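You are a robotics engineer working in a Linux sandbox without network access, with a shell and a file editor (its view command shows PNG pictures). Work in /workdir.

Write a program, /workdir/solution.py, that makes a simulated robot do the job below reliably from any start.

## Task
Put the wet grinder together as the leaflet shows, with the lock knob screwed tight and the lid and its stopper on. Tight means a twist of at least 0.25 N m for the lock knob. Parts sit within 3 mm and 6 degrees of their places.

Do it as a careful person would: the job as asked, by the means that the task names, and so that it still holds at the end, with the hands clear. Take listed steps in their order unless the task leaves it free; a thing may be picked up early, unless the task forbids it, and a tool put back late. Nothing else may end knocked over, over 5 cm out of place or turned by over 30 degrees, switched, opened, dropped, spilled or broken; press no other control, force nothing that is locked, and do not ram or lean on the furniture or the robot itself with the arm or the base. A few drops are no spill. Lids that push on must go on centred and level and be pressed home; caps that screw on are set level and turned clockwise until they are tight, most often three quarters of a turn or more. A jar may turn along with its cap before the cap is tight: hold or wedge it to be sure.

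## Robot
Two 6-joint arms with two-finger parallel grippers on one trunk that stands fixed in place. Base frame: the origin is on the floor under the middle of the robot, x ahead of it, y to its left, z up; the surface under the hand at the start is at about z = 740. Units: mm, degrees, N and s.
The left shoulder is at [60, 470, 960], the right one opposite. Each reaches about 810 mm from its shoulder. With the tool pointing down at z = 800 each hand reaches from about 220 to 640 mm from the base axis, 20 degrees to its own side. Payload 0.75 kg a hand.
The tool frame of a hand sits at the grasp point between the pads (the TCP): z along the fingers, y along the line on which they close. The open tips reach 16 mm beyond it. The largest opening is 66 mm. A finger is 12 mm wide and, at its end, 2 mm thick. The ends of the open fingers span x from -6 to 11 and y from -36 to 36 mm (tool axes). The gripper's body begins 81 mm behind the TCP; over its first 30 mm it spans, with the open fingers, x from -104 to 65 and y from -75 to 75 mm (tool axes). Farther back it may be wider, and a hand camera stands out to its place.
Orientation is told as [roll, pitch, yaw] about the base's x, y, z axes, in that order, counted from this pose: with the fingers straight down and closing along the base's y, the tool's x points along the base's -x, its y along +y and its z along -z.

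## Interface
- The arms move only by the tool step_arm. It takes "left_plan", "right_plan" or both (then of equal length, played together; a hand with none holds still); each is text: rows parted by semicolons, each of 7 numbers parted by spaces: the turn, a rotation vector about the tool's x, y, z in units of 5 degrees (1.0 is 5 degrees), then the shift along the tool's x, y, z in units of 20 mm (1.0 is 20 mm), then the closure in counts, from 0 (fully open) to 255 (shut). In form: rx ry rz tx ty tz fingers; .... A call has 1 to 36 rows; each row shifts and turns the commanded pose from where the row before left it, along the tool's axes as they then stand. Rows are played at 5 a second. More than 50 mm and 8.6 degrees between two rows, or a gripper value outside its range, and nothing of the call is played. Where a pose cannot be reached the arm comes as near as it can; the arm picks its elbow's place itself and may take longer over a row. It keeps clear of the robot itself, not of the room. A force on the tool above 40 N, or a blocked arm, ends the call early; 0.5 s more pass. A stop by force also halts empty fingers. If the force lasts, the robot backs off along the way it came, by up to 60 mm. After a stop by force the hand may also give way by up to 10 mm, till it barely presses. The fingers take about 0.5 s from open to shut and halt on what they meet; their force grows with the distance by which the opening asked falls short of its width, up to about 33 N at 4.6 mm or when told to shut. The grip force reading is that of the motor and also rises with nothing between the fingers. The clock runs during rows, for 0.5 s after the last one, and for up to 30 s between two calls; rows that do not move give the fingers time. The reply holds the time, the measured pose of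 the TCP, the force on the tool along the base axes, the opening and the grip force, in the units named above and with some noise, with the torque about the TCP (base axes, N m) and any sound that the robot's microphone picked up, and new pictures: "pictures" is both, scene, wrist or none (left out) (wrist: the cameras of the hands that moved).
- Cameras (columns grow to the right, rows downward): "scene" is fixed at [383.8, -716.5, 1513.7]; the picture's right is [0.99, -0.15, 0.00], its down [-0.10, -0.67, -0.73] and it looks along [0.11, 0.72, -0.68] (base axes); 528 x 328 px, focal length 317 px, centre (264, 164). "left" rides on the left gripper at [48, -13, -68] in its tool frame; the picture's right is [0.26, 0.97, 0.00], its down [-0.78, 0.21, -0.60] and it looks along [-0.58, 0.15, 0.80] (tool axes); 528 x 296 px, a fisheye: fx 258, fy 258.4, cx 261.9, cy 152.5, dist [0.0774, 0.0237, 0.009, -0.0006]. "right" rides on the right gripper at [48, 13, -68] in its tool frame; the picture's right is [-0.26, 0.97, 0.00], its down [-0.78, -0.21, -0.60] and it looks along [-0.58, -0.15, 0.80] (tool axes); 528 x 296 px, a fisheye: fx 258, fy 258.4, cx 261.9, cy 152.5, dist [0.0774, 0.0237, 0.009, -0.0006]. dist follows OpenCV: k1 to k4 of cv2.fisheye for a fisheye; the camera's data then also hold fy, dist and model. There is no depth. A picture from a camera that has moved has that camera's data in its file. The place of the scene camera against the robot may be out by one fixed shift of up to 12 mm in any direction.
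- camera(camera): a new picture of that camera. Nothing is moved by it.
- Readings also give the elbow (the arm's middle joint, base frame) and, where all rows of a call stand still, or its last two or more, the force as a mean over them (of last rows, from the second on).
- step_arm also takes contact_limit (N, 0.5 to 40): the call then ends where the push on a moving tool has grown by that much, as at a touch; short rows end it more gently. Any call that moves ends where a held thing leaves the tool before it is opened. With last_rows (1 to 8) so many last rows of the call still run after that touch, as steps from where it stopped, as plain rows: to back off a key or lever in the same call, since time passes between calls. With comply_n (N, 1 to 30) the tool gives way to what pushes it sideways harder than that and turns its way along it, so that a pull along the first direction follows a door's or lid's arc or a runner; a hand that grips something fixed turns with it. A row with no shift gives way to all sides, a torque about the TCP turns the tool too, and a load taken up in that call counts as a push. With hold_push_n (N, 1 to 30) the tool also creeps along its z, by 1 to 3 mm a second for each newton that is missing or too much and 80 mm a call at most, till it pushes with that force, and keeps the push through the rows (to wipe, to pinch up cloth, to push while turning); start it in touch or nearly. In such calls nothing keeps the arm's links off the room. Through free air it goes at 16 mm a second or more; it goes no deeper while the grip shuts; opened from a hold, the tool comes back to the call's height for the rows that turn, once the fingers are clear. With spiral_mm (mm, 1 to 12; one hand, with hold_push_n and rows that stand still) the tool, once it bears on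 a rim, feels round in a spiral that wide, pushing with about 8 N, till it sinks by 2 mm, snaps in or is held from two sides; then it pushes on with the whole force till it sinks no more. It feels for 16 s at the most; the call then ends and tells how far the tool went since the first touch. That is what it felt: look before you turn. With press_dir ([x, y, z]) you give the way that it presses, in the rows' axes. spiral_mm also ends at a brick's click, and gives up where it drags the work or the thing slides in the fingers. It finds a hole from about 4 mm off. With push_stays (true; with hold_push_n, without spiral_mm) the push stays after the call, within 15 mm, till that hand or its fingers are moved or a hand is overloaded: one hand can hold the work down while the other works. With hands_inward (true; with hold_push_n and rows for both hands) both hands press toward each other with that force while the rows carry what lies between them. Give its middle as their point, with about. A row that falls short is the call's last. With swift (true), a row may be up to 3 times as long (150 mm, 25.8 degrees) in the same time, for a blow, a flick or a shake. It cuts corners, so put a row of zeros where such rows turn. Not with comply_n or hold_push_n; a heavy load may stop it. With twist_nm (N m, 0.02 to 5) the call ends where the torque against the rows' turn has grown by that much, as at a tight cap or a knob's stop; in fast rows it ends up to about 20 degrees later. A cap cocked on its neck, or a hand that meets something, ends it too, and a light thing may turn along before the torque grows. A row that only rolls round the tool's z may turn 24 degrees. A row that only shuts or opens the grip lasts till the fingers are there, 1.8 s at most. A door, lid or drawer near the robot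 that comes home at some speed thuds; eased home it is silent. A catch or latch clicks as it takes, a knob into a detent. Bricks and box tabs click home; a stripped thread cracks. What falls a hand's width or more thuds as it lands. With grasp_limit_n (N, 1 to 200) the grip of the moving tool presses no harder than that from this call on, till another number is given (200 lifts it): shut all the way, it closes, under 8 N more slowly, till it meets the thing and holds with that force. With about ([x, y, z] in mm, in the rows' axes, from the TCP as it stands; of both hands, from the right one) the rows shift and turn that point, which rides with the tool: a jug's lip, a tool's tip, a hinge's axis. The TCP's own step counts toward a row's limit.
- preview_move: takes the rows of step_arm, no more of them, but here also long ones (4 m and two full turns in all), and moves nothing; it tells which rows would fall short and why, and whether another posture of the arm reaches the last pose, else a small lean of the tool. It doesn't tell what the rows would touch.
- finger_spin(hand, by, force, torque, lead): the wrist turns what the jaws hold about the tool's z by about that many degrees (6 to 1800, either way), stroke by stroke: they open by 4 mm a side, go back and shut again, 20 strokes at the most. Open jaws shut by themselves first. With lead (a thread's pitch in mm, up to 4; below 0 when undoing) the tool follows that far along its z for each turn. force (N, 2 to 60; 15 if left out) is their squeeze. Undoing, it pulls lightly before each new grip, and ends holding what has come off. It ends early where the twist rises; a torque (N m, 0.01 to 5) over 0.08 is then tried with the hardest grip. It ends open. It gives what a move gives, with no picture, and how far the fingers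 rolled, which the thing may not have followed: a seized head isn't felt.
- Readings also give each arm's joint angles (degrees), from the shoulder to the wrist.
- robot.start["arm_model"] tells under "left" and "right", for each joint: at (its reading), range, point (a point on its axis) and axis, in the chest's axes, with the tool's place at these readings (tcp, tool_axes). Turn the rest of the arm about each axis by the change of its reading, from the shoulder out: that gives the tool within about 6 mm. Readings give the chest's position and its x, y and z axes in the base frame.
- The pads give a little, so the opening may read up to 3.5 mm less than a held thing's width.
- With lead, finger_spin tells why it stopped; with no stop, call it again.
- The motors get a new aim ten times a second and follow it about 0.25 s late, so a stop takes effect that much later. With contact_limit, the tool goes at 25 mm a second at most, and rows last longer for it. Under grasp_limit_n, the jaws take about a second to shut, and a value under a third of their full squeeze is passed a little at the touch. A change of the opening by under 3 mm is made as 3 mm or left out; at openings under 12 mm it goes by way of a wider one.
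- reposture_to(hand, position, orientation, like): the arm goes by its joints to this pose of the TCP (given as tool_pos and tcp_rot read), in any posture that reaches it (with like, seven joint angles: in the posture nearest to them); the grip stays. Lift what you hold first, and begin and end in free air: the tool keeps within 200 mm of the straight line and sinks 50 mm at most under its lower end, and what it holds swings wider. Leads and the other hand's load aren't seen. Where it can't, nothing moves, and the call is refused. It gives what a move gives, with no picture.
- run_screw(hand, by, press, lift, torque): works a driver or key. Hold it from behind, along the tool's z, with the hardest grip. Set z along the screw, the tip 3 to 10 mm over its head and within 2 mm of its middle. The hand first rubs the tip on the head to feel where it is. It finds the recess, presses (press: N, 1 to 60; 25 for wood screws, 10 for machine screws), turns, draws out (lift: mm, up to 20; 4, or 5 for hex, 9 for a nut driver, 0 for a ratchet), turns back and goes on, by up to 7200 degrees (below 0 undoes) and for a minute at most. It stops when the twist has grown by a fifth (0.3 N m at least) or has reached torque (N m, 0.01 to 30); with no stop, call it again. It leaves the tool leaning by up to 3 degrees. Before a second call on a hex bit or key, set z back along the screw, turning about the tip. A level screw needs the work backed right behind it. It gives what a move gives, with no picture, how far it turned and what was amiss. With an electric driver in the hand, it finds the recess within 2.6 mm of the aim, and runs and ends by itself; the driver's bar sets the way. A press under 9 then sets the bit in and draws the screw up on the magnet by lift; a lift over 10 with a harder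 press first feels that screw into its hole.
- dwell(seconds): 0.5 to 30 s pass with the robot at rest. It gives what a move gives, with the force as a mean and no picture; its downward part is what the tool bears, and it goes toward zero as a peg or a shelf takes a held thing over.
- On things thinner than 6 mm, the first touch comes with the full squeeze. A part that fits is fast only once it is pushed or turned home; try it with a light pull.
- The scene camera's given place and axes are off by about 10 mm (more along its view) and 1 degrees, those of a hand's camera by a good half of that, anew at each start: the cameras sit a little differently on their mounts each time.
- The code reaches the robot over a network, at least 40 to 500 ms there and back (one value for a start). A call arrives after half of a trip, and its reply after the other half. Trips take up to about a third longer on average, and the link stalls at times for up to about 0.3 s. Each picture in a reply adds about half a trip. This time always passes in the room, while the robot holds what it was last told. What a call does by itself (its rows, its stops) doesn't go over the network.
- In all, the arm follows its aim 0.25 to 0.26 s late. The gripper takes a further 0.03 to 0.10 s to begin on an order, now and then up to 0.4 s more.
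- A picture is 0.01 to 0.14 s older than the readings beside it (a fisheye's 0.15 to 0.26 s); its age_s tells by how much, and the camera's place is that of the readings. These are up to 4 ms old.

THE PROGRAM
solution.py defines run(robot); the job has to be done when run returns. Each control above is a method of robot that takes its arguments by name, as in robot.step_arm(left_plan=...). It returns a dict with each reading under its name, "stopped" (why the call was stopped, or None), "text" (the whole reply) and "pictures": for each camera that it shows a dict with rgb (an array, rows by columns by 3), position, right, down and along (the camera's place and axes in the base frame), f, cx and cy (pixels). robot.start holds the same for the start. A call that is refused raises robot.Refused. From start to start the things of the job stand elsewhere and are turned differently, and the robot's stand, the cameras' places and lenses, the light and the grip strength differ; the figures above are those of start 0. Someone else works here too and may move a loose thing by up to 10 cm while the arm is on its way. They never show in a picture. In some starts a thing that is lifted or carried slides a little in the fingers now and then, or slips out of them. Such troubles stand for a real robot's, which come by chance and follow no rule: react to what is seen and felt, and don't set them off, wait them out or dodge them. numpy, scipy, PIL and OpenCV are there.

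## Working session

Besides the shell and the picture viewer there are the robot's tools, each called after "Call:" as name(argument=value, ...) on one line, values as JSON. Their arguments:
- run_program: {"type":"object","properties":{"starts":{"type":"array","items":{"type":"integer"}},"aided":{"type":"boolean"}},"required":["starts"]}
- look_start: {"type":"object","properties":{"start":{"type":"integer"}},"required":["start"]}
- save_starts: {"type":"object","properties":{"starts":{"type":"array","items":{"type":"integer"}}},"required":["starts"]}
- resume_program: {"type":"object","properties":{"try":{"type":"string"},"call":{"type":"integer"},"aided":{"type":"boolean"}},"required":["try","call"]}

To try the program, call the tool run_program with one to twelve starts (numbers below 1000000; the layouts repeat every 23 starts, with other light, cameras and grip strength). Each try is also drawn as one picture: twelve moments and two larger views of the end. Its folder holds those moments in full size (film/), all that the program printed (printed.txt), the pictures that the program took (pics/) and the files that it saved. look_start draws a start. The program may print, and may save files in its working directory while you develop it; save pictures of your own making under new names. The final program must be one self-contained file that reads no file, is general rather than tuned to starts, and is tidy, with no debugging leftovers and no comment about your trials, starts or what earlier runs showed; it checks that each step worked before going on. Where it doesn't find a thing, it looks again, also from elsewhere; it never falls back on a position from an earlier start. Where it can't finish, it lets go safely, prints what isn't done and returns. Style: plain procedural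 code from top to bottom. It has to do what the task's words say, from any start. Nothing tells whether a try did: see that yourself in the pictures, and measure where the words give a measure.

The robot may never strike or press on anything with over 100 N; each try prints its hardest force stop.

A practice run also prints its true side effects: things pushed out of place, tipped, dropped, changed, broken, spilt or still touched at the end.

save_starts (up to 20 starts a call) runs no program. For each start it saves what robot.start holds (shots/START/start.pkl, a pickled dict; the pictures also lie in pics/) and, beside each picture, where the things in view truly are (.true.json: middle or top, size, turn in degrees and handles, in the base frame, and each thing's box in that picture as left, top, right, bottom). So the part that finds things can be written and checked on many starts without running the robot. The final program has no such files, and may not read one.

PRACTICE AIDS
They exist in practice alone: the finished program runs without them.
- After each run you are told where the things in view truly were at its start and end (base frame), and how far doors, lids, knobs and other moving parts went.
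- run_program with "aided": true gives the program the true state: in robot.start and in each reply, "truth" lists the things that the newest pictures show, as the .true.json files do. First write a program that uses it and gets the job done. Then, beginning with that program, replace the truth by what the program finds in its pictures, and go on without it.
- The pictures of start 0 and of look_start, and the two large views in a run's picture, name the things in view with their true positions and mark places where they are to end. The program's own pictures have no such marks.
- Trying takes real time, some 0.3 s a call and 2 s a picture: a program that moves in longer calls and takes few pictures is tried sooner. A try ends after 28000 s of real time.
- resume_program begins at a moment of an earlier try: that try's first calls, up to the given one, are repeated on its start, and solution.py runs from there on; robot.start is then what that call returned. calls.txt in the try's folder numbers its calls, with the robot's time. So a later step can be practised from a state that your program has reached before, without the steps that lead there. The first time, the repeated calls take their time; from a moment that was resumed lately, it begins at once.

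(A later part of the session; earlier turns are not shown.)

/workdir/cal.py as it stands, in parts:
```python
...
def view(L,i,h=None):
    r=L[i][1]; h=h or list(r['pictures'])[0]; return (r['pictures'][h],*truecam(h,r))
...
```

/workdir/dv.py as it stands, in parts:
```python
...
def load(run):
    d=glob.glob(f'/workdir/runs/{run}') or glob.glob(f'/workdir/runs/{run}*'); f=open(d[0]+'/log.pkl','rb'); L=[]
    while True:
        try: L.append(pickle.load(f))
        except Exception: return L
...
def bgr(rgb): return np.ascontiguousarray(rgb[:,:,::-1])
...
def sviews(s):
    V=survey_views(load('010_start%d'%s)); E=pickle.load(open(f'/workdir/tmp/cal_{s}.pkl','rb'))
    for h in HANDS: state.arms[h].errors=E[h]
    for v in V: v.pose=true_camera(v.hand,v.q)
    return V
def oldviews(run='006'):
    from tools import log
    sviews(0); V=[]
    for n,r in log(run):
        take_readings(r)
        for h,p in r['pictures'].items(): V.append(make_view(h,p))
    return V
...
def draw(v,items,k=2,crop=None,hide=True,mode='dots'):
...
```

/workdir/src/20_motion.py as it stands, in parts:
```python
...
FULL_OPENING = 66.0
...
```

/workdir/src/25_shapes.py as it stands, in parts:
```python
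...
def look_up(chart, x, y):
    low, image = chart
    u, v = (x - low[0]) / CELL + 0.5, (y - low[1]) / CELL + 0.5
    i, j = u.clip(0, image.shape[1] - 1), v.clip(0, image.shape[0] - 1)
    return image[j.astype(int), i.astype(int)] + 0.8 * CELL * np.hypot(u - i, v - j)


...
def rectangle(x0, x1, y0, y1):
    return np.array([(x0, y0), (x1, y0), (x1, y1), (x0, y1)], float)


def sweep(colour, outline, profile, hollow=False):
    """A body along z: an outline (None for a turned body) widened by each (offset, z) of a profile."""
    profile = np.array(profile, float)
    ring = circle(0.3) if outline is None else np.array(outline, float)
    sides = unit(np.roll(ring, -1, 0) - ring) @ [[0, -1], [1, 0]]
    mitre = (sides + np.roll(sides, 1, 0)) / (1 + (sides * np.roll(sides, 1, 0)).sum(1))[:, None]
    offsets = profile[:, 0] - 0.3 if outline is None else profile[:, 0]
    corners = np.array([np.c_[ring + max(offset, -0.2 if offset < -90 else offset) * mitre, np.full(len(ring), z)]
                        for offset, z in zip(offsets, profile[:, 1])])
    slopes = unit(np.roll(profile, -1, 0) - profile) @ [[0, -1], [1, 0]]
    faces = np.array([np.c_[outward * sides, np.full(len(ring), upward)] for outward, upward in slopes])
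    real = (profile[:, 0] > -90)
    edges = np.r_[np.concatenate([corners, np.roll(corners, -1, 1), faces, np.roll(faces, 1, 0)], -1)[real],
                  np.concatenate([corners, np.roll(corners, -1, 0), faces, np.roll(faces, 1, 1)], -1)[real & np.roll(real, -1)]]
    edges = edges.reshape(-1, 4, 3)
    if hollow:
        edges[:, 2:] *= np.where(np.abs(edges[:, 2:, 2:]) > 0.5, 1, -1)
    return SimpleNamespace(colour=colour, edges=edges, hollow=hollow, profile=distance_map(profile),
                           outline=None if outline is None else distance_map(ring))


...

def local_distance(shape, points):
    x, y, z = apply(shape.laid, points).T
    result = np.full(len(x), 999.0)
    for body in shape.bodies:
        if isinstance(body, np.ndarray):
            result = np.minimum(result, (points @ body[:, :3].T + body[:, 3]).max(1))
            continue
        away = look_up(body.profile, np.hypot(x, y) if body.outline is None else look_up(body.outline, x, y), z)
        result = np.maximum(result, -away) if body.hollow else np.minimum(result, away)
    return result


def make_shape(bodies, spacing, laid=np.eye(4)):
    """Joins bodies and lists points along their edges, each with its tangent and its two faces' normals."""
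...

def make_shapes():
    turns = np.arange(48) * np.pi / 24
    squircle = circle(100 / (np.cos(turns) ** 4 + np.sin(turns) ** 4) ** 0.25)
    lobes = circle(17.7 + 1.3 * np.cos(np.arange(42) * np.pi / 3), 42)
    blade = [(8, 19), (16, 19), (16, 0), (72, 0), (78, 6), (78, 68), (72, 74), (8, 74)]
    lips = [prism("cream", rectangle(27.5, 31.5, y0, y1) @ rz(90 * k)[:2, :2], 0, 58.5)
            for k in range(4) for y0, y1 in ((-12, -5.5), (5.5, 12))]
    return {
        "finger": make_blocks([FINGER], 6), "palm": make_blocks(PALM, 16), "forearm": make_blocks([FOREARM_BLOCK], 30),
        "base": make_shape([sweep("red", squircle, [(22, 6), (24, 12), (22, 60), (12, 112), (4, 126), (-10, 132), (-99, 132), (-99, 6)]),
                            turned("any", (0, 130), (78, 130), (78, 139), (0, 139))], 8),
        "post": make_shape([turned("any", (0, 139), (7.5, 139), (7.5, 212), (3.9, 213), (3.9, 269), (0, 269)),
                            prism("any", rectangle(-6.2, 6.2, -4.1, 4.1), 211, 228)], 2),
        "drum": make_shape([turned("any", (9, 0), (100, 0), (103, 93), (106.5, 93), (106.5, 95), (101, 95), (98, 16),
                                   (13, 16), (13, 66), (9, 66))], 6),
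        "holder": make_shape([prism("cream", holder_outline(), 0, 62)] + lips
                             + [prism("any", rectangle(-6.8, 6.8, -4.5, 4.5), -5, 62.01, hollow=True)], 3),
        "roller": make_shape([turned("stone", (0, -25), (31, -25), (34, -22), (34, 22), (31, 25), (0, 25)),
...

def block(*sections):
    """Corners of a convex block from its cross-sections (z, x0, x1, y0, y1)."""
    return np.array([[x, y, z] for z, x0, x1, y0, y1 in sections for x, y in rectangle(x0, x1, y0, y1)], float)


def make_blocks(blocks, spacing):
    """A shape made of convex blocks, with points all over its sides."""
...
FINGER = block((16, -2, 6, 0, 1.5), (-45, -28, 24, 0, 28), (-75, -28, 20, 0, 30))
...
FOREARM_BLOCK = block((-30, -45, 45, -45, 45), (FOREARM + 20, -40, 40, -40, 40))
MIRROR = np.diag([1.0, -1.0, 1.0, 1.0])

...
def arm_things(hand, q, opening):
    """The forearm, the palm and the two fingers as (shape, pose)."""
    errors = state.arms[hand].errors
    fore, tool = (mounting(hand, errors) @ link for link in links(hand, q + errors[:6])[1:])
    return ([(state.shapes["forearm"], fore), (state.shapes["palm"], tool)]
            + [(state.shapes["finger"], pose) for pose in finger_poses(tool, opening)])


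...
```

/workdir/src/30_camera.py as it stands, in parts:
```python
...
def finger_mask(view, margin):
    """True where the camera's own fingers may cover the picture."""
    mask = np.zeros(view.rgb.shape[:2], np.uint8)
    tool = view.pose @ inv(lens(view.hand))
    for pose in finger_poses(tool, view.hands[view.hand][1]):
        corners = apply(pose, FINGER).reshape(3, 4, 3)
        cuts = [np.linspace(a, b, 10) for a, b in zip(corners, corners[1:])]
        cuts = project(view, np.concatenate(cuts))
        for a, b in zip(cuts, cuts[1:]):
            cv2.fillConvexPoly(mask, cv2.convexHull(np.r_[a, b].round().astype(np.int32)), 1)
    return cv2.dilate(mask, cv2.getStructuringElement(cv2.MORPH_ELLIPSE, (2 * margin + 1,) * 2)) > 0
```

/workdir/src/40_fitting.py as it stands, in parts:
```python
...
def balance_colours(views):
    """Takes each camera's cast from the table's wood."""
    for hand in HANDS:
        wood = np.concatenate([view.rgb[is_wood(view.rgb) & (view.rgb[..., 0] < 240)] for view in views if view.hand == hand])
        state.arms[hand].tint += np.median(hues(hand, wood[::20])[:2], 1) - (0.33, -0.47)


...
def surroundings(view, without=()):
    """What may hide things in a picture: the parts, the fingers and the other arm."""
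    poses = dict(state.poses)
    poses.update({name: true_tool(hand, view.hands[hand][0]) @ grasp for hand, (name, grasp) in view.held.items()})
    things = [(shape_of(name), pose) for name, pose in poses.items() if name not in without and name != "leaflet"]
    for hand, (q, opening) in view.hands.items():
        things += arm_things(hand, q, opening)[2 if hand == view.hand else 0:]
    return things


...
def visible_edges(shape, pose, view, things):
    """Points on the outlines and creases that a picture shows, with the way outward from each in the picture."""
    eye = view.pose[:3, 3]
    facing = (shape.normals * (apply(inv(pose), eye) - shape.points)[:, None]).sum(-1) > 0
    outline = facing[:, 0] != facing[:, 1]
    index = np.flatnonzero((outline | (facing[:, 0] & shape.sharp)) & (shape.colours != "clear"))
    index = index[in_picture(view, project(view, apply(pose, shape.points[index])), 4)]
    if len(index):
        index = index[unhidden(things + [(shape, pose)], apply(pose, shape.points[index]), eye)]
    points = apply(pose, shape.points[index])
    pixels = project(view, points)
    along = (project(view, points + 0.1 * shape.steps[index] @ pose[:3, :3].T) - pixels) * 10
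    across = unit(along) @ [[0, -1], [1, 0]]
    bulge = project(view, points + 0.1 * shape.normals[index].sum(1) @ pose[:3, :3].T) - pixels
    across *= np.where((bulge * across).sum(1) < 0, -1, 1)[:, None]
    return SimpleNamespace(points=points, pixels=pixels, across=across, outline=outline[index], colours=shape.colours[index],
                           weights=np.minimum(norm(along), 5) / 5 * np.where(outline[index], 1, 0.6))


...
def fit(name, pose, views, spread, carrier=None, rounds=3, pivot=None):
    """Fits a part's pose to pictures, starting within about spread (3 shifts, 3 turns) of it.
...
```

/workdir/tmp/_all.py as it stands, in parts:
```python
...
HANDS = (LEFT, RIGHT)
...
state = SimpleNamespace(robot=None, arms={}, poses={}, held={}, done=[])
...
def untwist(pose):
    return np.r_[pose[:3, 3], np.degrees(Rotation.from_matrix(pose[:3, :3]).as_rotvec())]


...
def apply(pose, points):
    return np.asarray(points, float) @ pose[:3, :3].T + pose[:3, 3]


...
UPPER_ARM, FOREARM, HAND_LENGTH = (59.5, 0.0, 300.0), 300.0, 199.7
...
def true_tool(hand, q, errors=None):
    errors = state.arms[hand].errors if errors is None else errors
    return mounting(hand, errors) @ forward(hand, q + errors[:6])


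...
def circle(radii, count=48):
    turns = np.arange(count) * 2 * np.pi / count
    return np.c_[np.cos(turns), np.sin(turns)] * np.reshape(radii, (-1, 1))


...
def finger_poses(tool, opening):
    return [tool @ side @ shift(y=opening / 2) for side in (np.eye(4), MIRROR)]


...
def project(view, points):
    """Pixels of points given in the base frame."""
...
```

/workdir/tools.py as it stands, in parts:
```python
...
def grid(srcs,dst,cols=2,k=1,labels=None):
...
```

View /workdir/tmp/a.png

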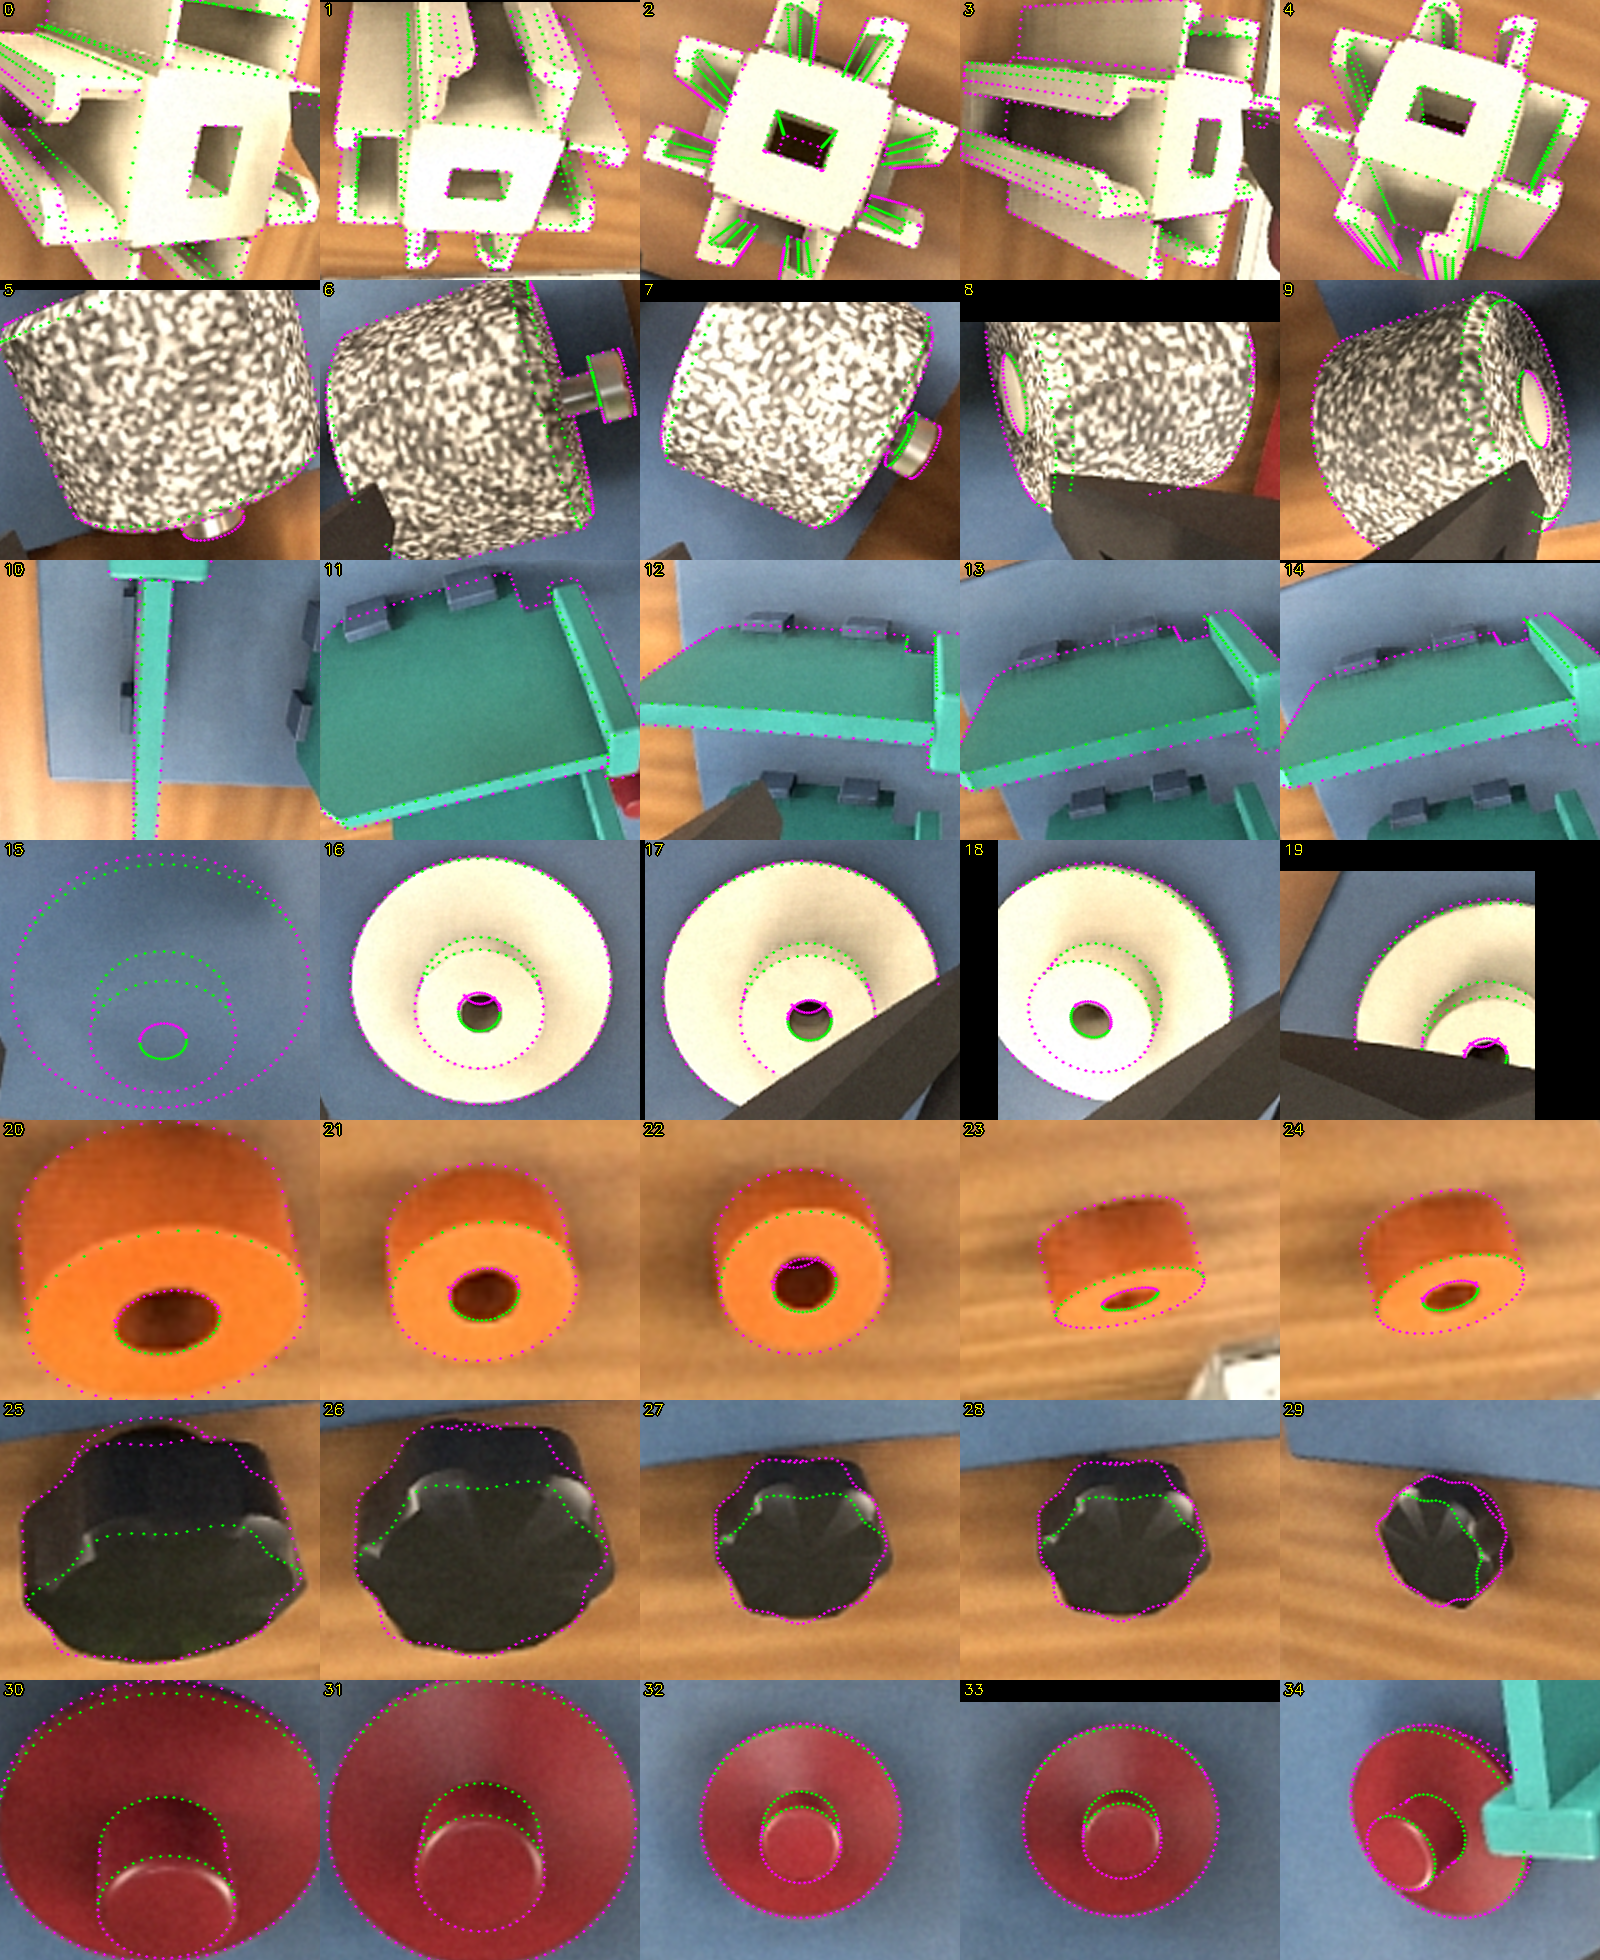

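```bash
cd /workdir; python3 - <<'E'
p='/workdir/src/40_fitting.py'; s=open(p).read()
s=s.replace("apply(pose, shape.points[index]), eye)]","apply(pose, shape.points[index] + 0.3 * shape.normals[index].sum(1)), eye)]")
open(p,'w').write(s)
E
cat > /tmp/a.py <<'E'
exec(open('/workdir/dv.py').read())
V=oldviews(); S=sviews(0); balance_colours(S)
P=pickle.load(open('tmp/P0.pkl','rb')); state.poses=P
ims=[]
for n,vs in (('drum',[S[3],S[5],S[17],S[20]]),('lid',[S[5],S[7],S[9],S[17]]),('base',[S[20],S[22],S[23],V[48],S[3],V[10]])):
    for v in vs: ims.append(draw(v,[(n,P[n])],2,(520,440)))
for v in [V[46]]: ims.append(draw(v,[('post',P['post'])],2,(520,440)))
grid(ims,'tmp/a.png',3,1)
E
python3 /tmp/a.py
```

```text
(no output)
```

View /workdir/tmp/a.png

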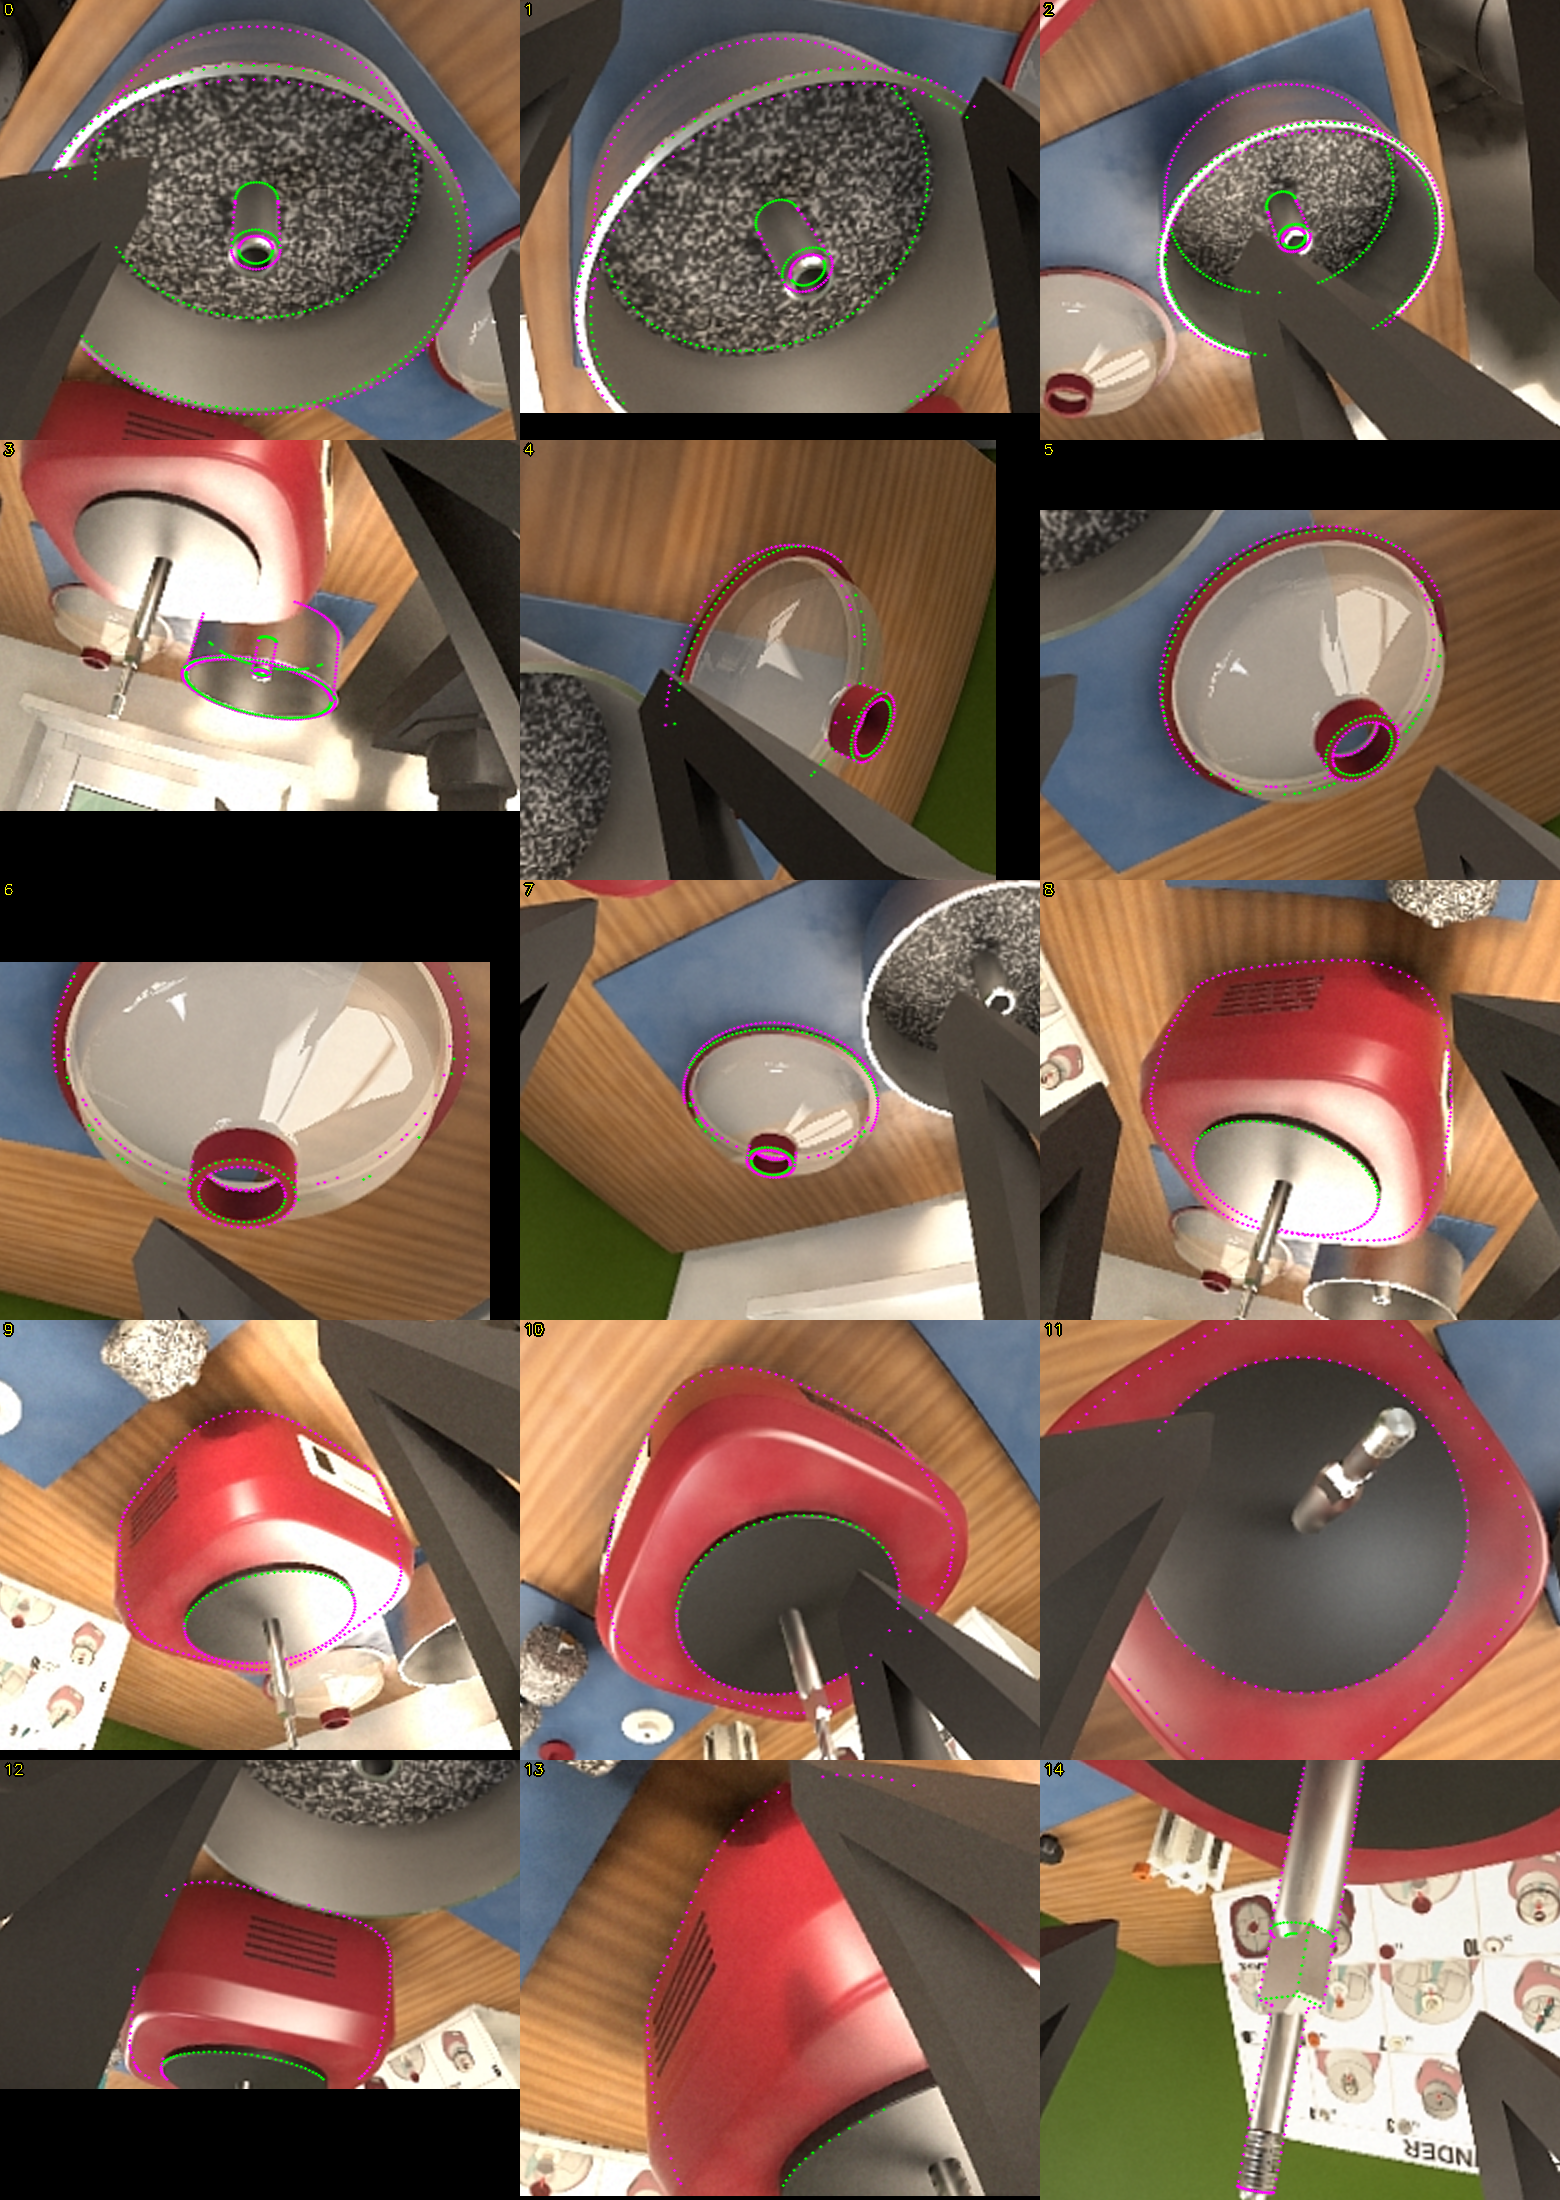

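```bash
cd /workdir; cat > /tmp/a.py <<'E'
exec(open('/workdir/dv.py').read())
ims=[]
for s in (0,4):
  S=sviews(s)
  for h in HANDS:
    W=[v for v in S if v.hand==h]
    im=np.percentile(np.array([v.rgb for v in W]),60,axis=0); im=(255*(im/255)**0.6).astype(np.uint8); im=cv2.resize(bgr(im),None,fx=2,fy=2,interpolation=cv2.INTER_CUBIC)
    v=W[0]; T=true_tool(h,v.q)
    for P in finger_poses(T,66):
        for z in (16,10,0,-10,-20,-30):
            for x in (-20,-10,0,10,20):
                p=project(v,apply(P,(x,0,z)))*2+.5; cv2.circle(im,tuple(p.round().astype(int)),2,(0,255,255) if x else (0,0,255),-1)
    ims.append(im[100:,130:930])
grid(ims,'tmp/a.png',2,1)
E
python3 /tmp/a.py
```

```text
(no output)
```

View /workdir/tmp/a.png

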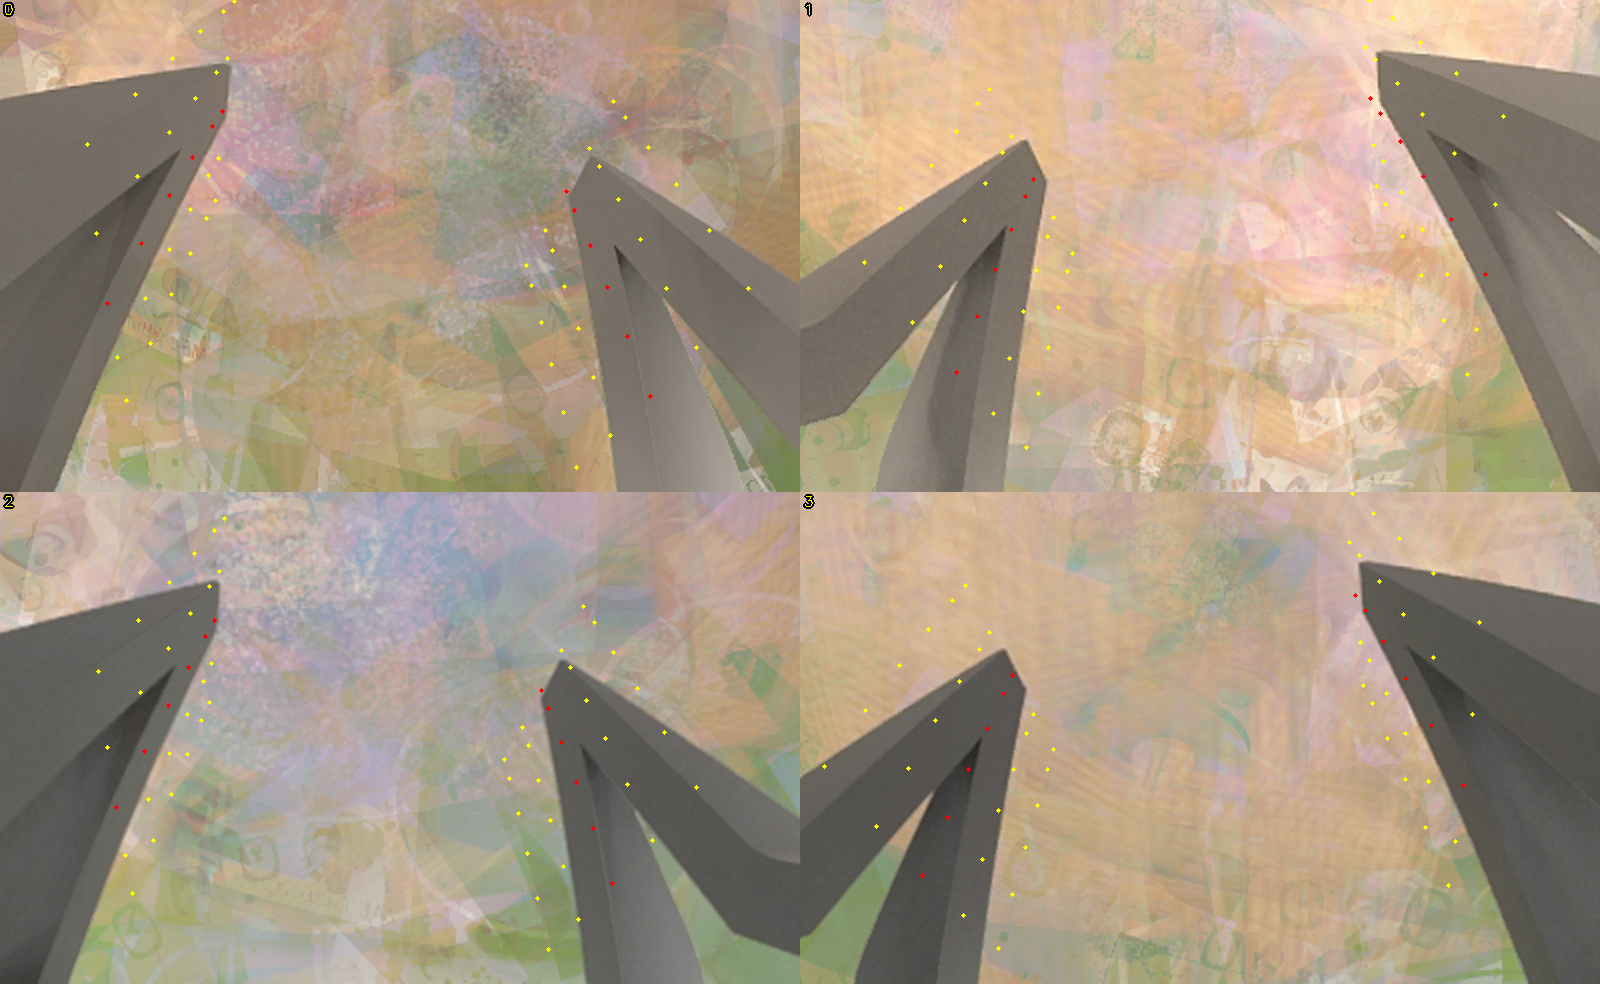

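```bash
cd /workdir; python3 - <<'E'
p='/workdir/src/25_shapes.py'; s=open(p).read()
s=s.replace('''        if isinstance(body, np.ndarray):
            result = np.minimum(result, (points @ body[:, :3].T + body[:, 3]).max(1))
            continue
        away = look_up(body.profile, np.hypot(x, y) if body.outline is None else look_up(body.outline, x, y), z)
''','''        if body.planes is not None:
            away = (points @ body.planes[:, :3].T + body.planes[:, 3]).max(1)
        else:
            away = look_up(body.profile, np.hypot(x, y) if body.outline is None else look_up(body.outline, x, y), z)
''')
s=s.replace("hollow=hollow, profile=","hollow=hollow, planes=None, profile=")
a=s.index('def block(*sections'); b=s.index('MIRROR =')
s=s[:a]+s[b:]
s=s.replace('''def local_distance''','''def block_corners(sections):
    return np.array([[(x, y, z) for x, y in rectangle(x0, x1, y0, y1)] for z, x0, x1, y0, y1 in sections])


def block(sections, spacing, pose=np.eye(4)):
    """A convex body from its cross-sections (z, x0, x1, y0, y1)."""
    rings = apply(pose, block_corners(sections))
    planes = np.unique(ConvexHull(rings.reshape(-1, 3)).equations.round(5), axis=0)
    lines = [line for a, b in zip(rings, rings[1:]) for line in zip(a, b)]
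    for a, b in zip(rings, rings[1:]):
        for ring in np.linspace(a, b, int(abs(a[0, 2] - b[0, 2]) / spacing) + 2):
            lines += zip(ring, np.roll(ring, -1, 0))
    edges = []
    for a, b in lines:
        heights = planes[:, :3] @ (a + b) / 2 + planes[:, 3]
        touching = planes[heights > heights.max() - 0.01, :3]
        edges.append((a, b, touching[0], touching[-1]))
    return SimpleNamespace(colour="any", edges=edges, hollow=False, planes=planes)


def local_distance''')
s=s.replace('''def make_shapes():''','''FINGER = ((16, -1, 8, 0, 1.5), (-45, -26, 22, 0, 28), (-75, -26, 22, 0, 28))
PALM = (((-75, -30, 8, -77, 77), (-97, -30, 8, -77, 77)), ((-97, -40, 25, -40, 40), (-215, -40, 40, -40, 40)),
        ((-95, -120, -30, -30, 30), (-137, -120, -30, -30, 30)), ((-62, 30, 66, -32, 32), (-100, 8, 66, -32, 32)))


def make_shapes():''')
s=s.replace('''        "finger": make_blocks([FINGER], 6), "palm": make_blocks(PALM, 16), "forearm": make_blocks([FOREARM_BLOCK], 30),
''','''        "finger": make_shape([block(FINGER, 6)], 4),
        "jaws": make_shape([block(FINGER[:2], 99, pose) for pose in finger_poses(np.eye(4), FULL_OPENING)], 1),
        "palm": make_shape([block(sections, 16) for sections in PALM], 10),
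        "forearm": make_shape([block(((-30, -45, 45, -45, 45), (FOREARM + 20, -40, 40, -40, 40)), 40)], 25),
''')
open(p,'w').write(s)
p='/workdir/src/30_camera.py'; s=open(p).read()
s=s.replace("apply(pose, FINGER).reshape(3, 4, 3)","apply(pose, block_corners(FINGER))")
open(p,'w').write(s)
p='/workdir/src/40_fitting.py'; s=open(p).read()
s=s.replace('''        things += arm_things(hand, q, opening)[2 if hand == view.hand else 0:]
''','''        if hand != view.hand or "jaws" not in without:
            things += arm_things(hand, q, opening)[2 if hand == view.hand else 0:]
''')
open(p,'w').write(s)
E
cat >> dv.py <<'E'
STARTS=(0,1,2,3,4,5,6,8,14,15,21,23)
def descend(f,x,steps,iters=3):
    x=np.array(x,float); steps=np.array(steps,float)*np.ones(len(x)); best=f(x); print('start',best)
    for it in range(iters):
        for i in range(len(x)):
            for sg in (1,-1):
                ok=False
                while True:
                    y=x.copy(); y[i]+=sg*steps[i]; v=f(y)
                    if v>best+1e-4: best,x,ok=v,y,True
                    else: break
                if ok: break
        steps*=.5; print(it,round(best,4),x,flush=True)
    return x
E
cat > /tmp/a.py <<'E'
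exec(open('/workdir/dv.py').read())
D=[]
for s in STARTS:
  S=sviews(s)
  for h in HANDS:
    W=[v for v in S if v.hand==h]; v=W[0]; v.rgb=np.percentile([w.rgb for w in W],70,axis=0).astype(np.uint8); D.append((v,state.arms))
out=[]
def f(x,show=False):
    state.shapes['jaws']=make_shape([block(((16,x[0],x[1],0,x[2]),(-45,x[3],x[4],0,x[5])),99,p) for p in finger_poses(np.eye(4),66)],1)
    T=[];Q=[]
    for v,a in D:
        state.arms=a; C,q=fit('jaws',np.eye(4),[v],(2,2,2,.3,.3,1),v.hand,2,(0,0,0)); T.append(untwist(C));Q.append(q)
    T=np.array(T)
    if show: print(np.c_[T,Q]); print(T.mean(0),T.std(0))
    return np.mean(Q)-.01*np.sum((T.mean(0)/[1,1,1,.3,.3,.5])**2)
x=descend(f,(-1,8,1.5,-26,22,28),(1,1,1,2,2,2),4); f(x,1)
E
time python3 /tmp/a.py
```

```text
start 0.2739499870858307
0 0.3522 [ -1.   10.    0.5 -28.   22.   28. ]
1 0.3755 [ -1.  10.   0. -28.  22.  26.]
2 0.4013 [ -0.75   9.5    0.   -29.    22.    25.5 ]
3 0.406 [ -0.62   9.25   0.   -28.75  22.    25.5 ]
[[ 0.1   0.7  -0.03 -0.04  0.15  0.07  0.44]
 [ 0.65  1.03 -2.95 -0.03  0.1  -0.66  0.42]
 [-0.82 -0.23 -0.78 -0.04  0.12  0.34  0.46]
 [-0.57 -1.35 -0.15 -0.07  0.1  -0.13  0.46]
 [-0.77  0.58  0.09  0.03  0.06 -0.09  0.41]
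 [-1.38  0.28 -0.15 -0.03 -0.01 -0.75  0.39]
 [-0.34  0.93 -0.11 -0.09  0.03  0.43  0.42]
 [-0.76 -0.05 -0.43 -0.13 -0.01 -0.88  0.35]
 [ 0.68  1.09 -3.08  0.14 -0.03  0.48  0.41]
 [-2.87  1.11  0.27  0.01  0.14 -0.08  0.43]
 [-1.33  0.79  0.08  0.1   0.17  0.67  0.46]
 [-2.08  0.48  0.62  0.04  0.12  0.11  0.41]
 [ 0.25  0.95  0.11 -0.01  0.03  0.52  0.39]
 [ 0.67  1.72  0.33 -0.03  0.11 -0.2   0.44]
 [-1.44  0.61 -0.46  0.04  0.14  0.85  0.49]
 [-1.55 -0.44  0.28 -0.14  0.09 -0.35  0.42]
 [-0.41  0.77 -0.53  0.03  0.09 -0.26  0.39]
 [-1.73  1.1  -0.2  -0.06  0.   -0.24  0.39]
 [ 0.14  0.51 -0.19  0.03  0.06  0.21  0.39]
 [ 0.57  1.05  0.52  0.02  0.03 -0.27  0.42]
 [-0.39  0.84  0.04  0.    0.07 -0.39  0.42]
 [-1.84  0.91 -0.3  -0.01  0.07 -0.2   0.4 ]
 [-0.42  0.58 -0.6   0.03 -0.01 -0.67  0.39]
 [-0.52  1.75 -0.18 -0.09 -0.06 -0.5   0.39]]
[-0.67  0.65 -0.32 -0.01  0.07 -0.08] [0.94 0.65 0.88 0.06 0.06 0.45]
real	0m50.126s
user	1m35.439s
sys	0m0.188s
```

```bash
cd /workdir; cat > /tmp/a.py <<'E'
exec(open('/workdir/dv.py').read())
ims=[]
x=(-.62,9.25,0,-28.75,22,25.5)
S=sviews(1)
state.shapes['jaws']=make_shape([block(((16,x[0],x[1],0,x[2]),(-45,x[3],x[4],0,x[5])),99,p) for p in finger_poses(np.eye(4),66)],1)
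for h in HANDS:
    W=[v for v in S if v.hand==h]; v=W[0]; v.rgb=np.percentile([w.rgb for w in W],70,axis=0).astype(np.uint8)
    C,q=fit('jaws',np.eye(4),[v],(2,2,2,.3,.3,1),v.hand,2,(0,0,0))
    ims.append(draw(v,[('jaws',true_tool(h,v.q)@C)],2)[100:])
grid(ims,'tmp/a.png',1,1)
E
python3 /tmp/a.py
```

```text
(no output)
```

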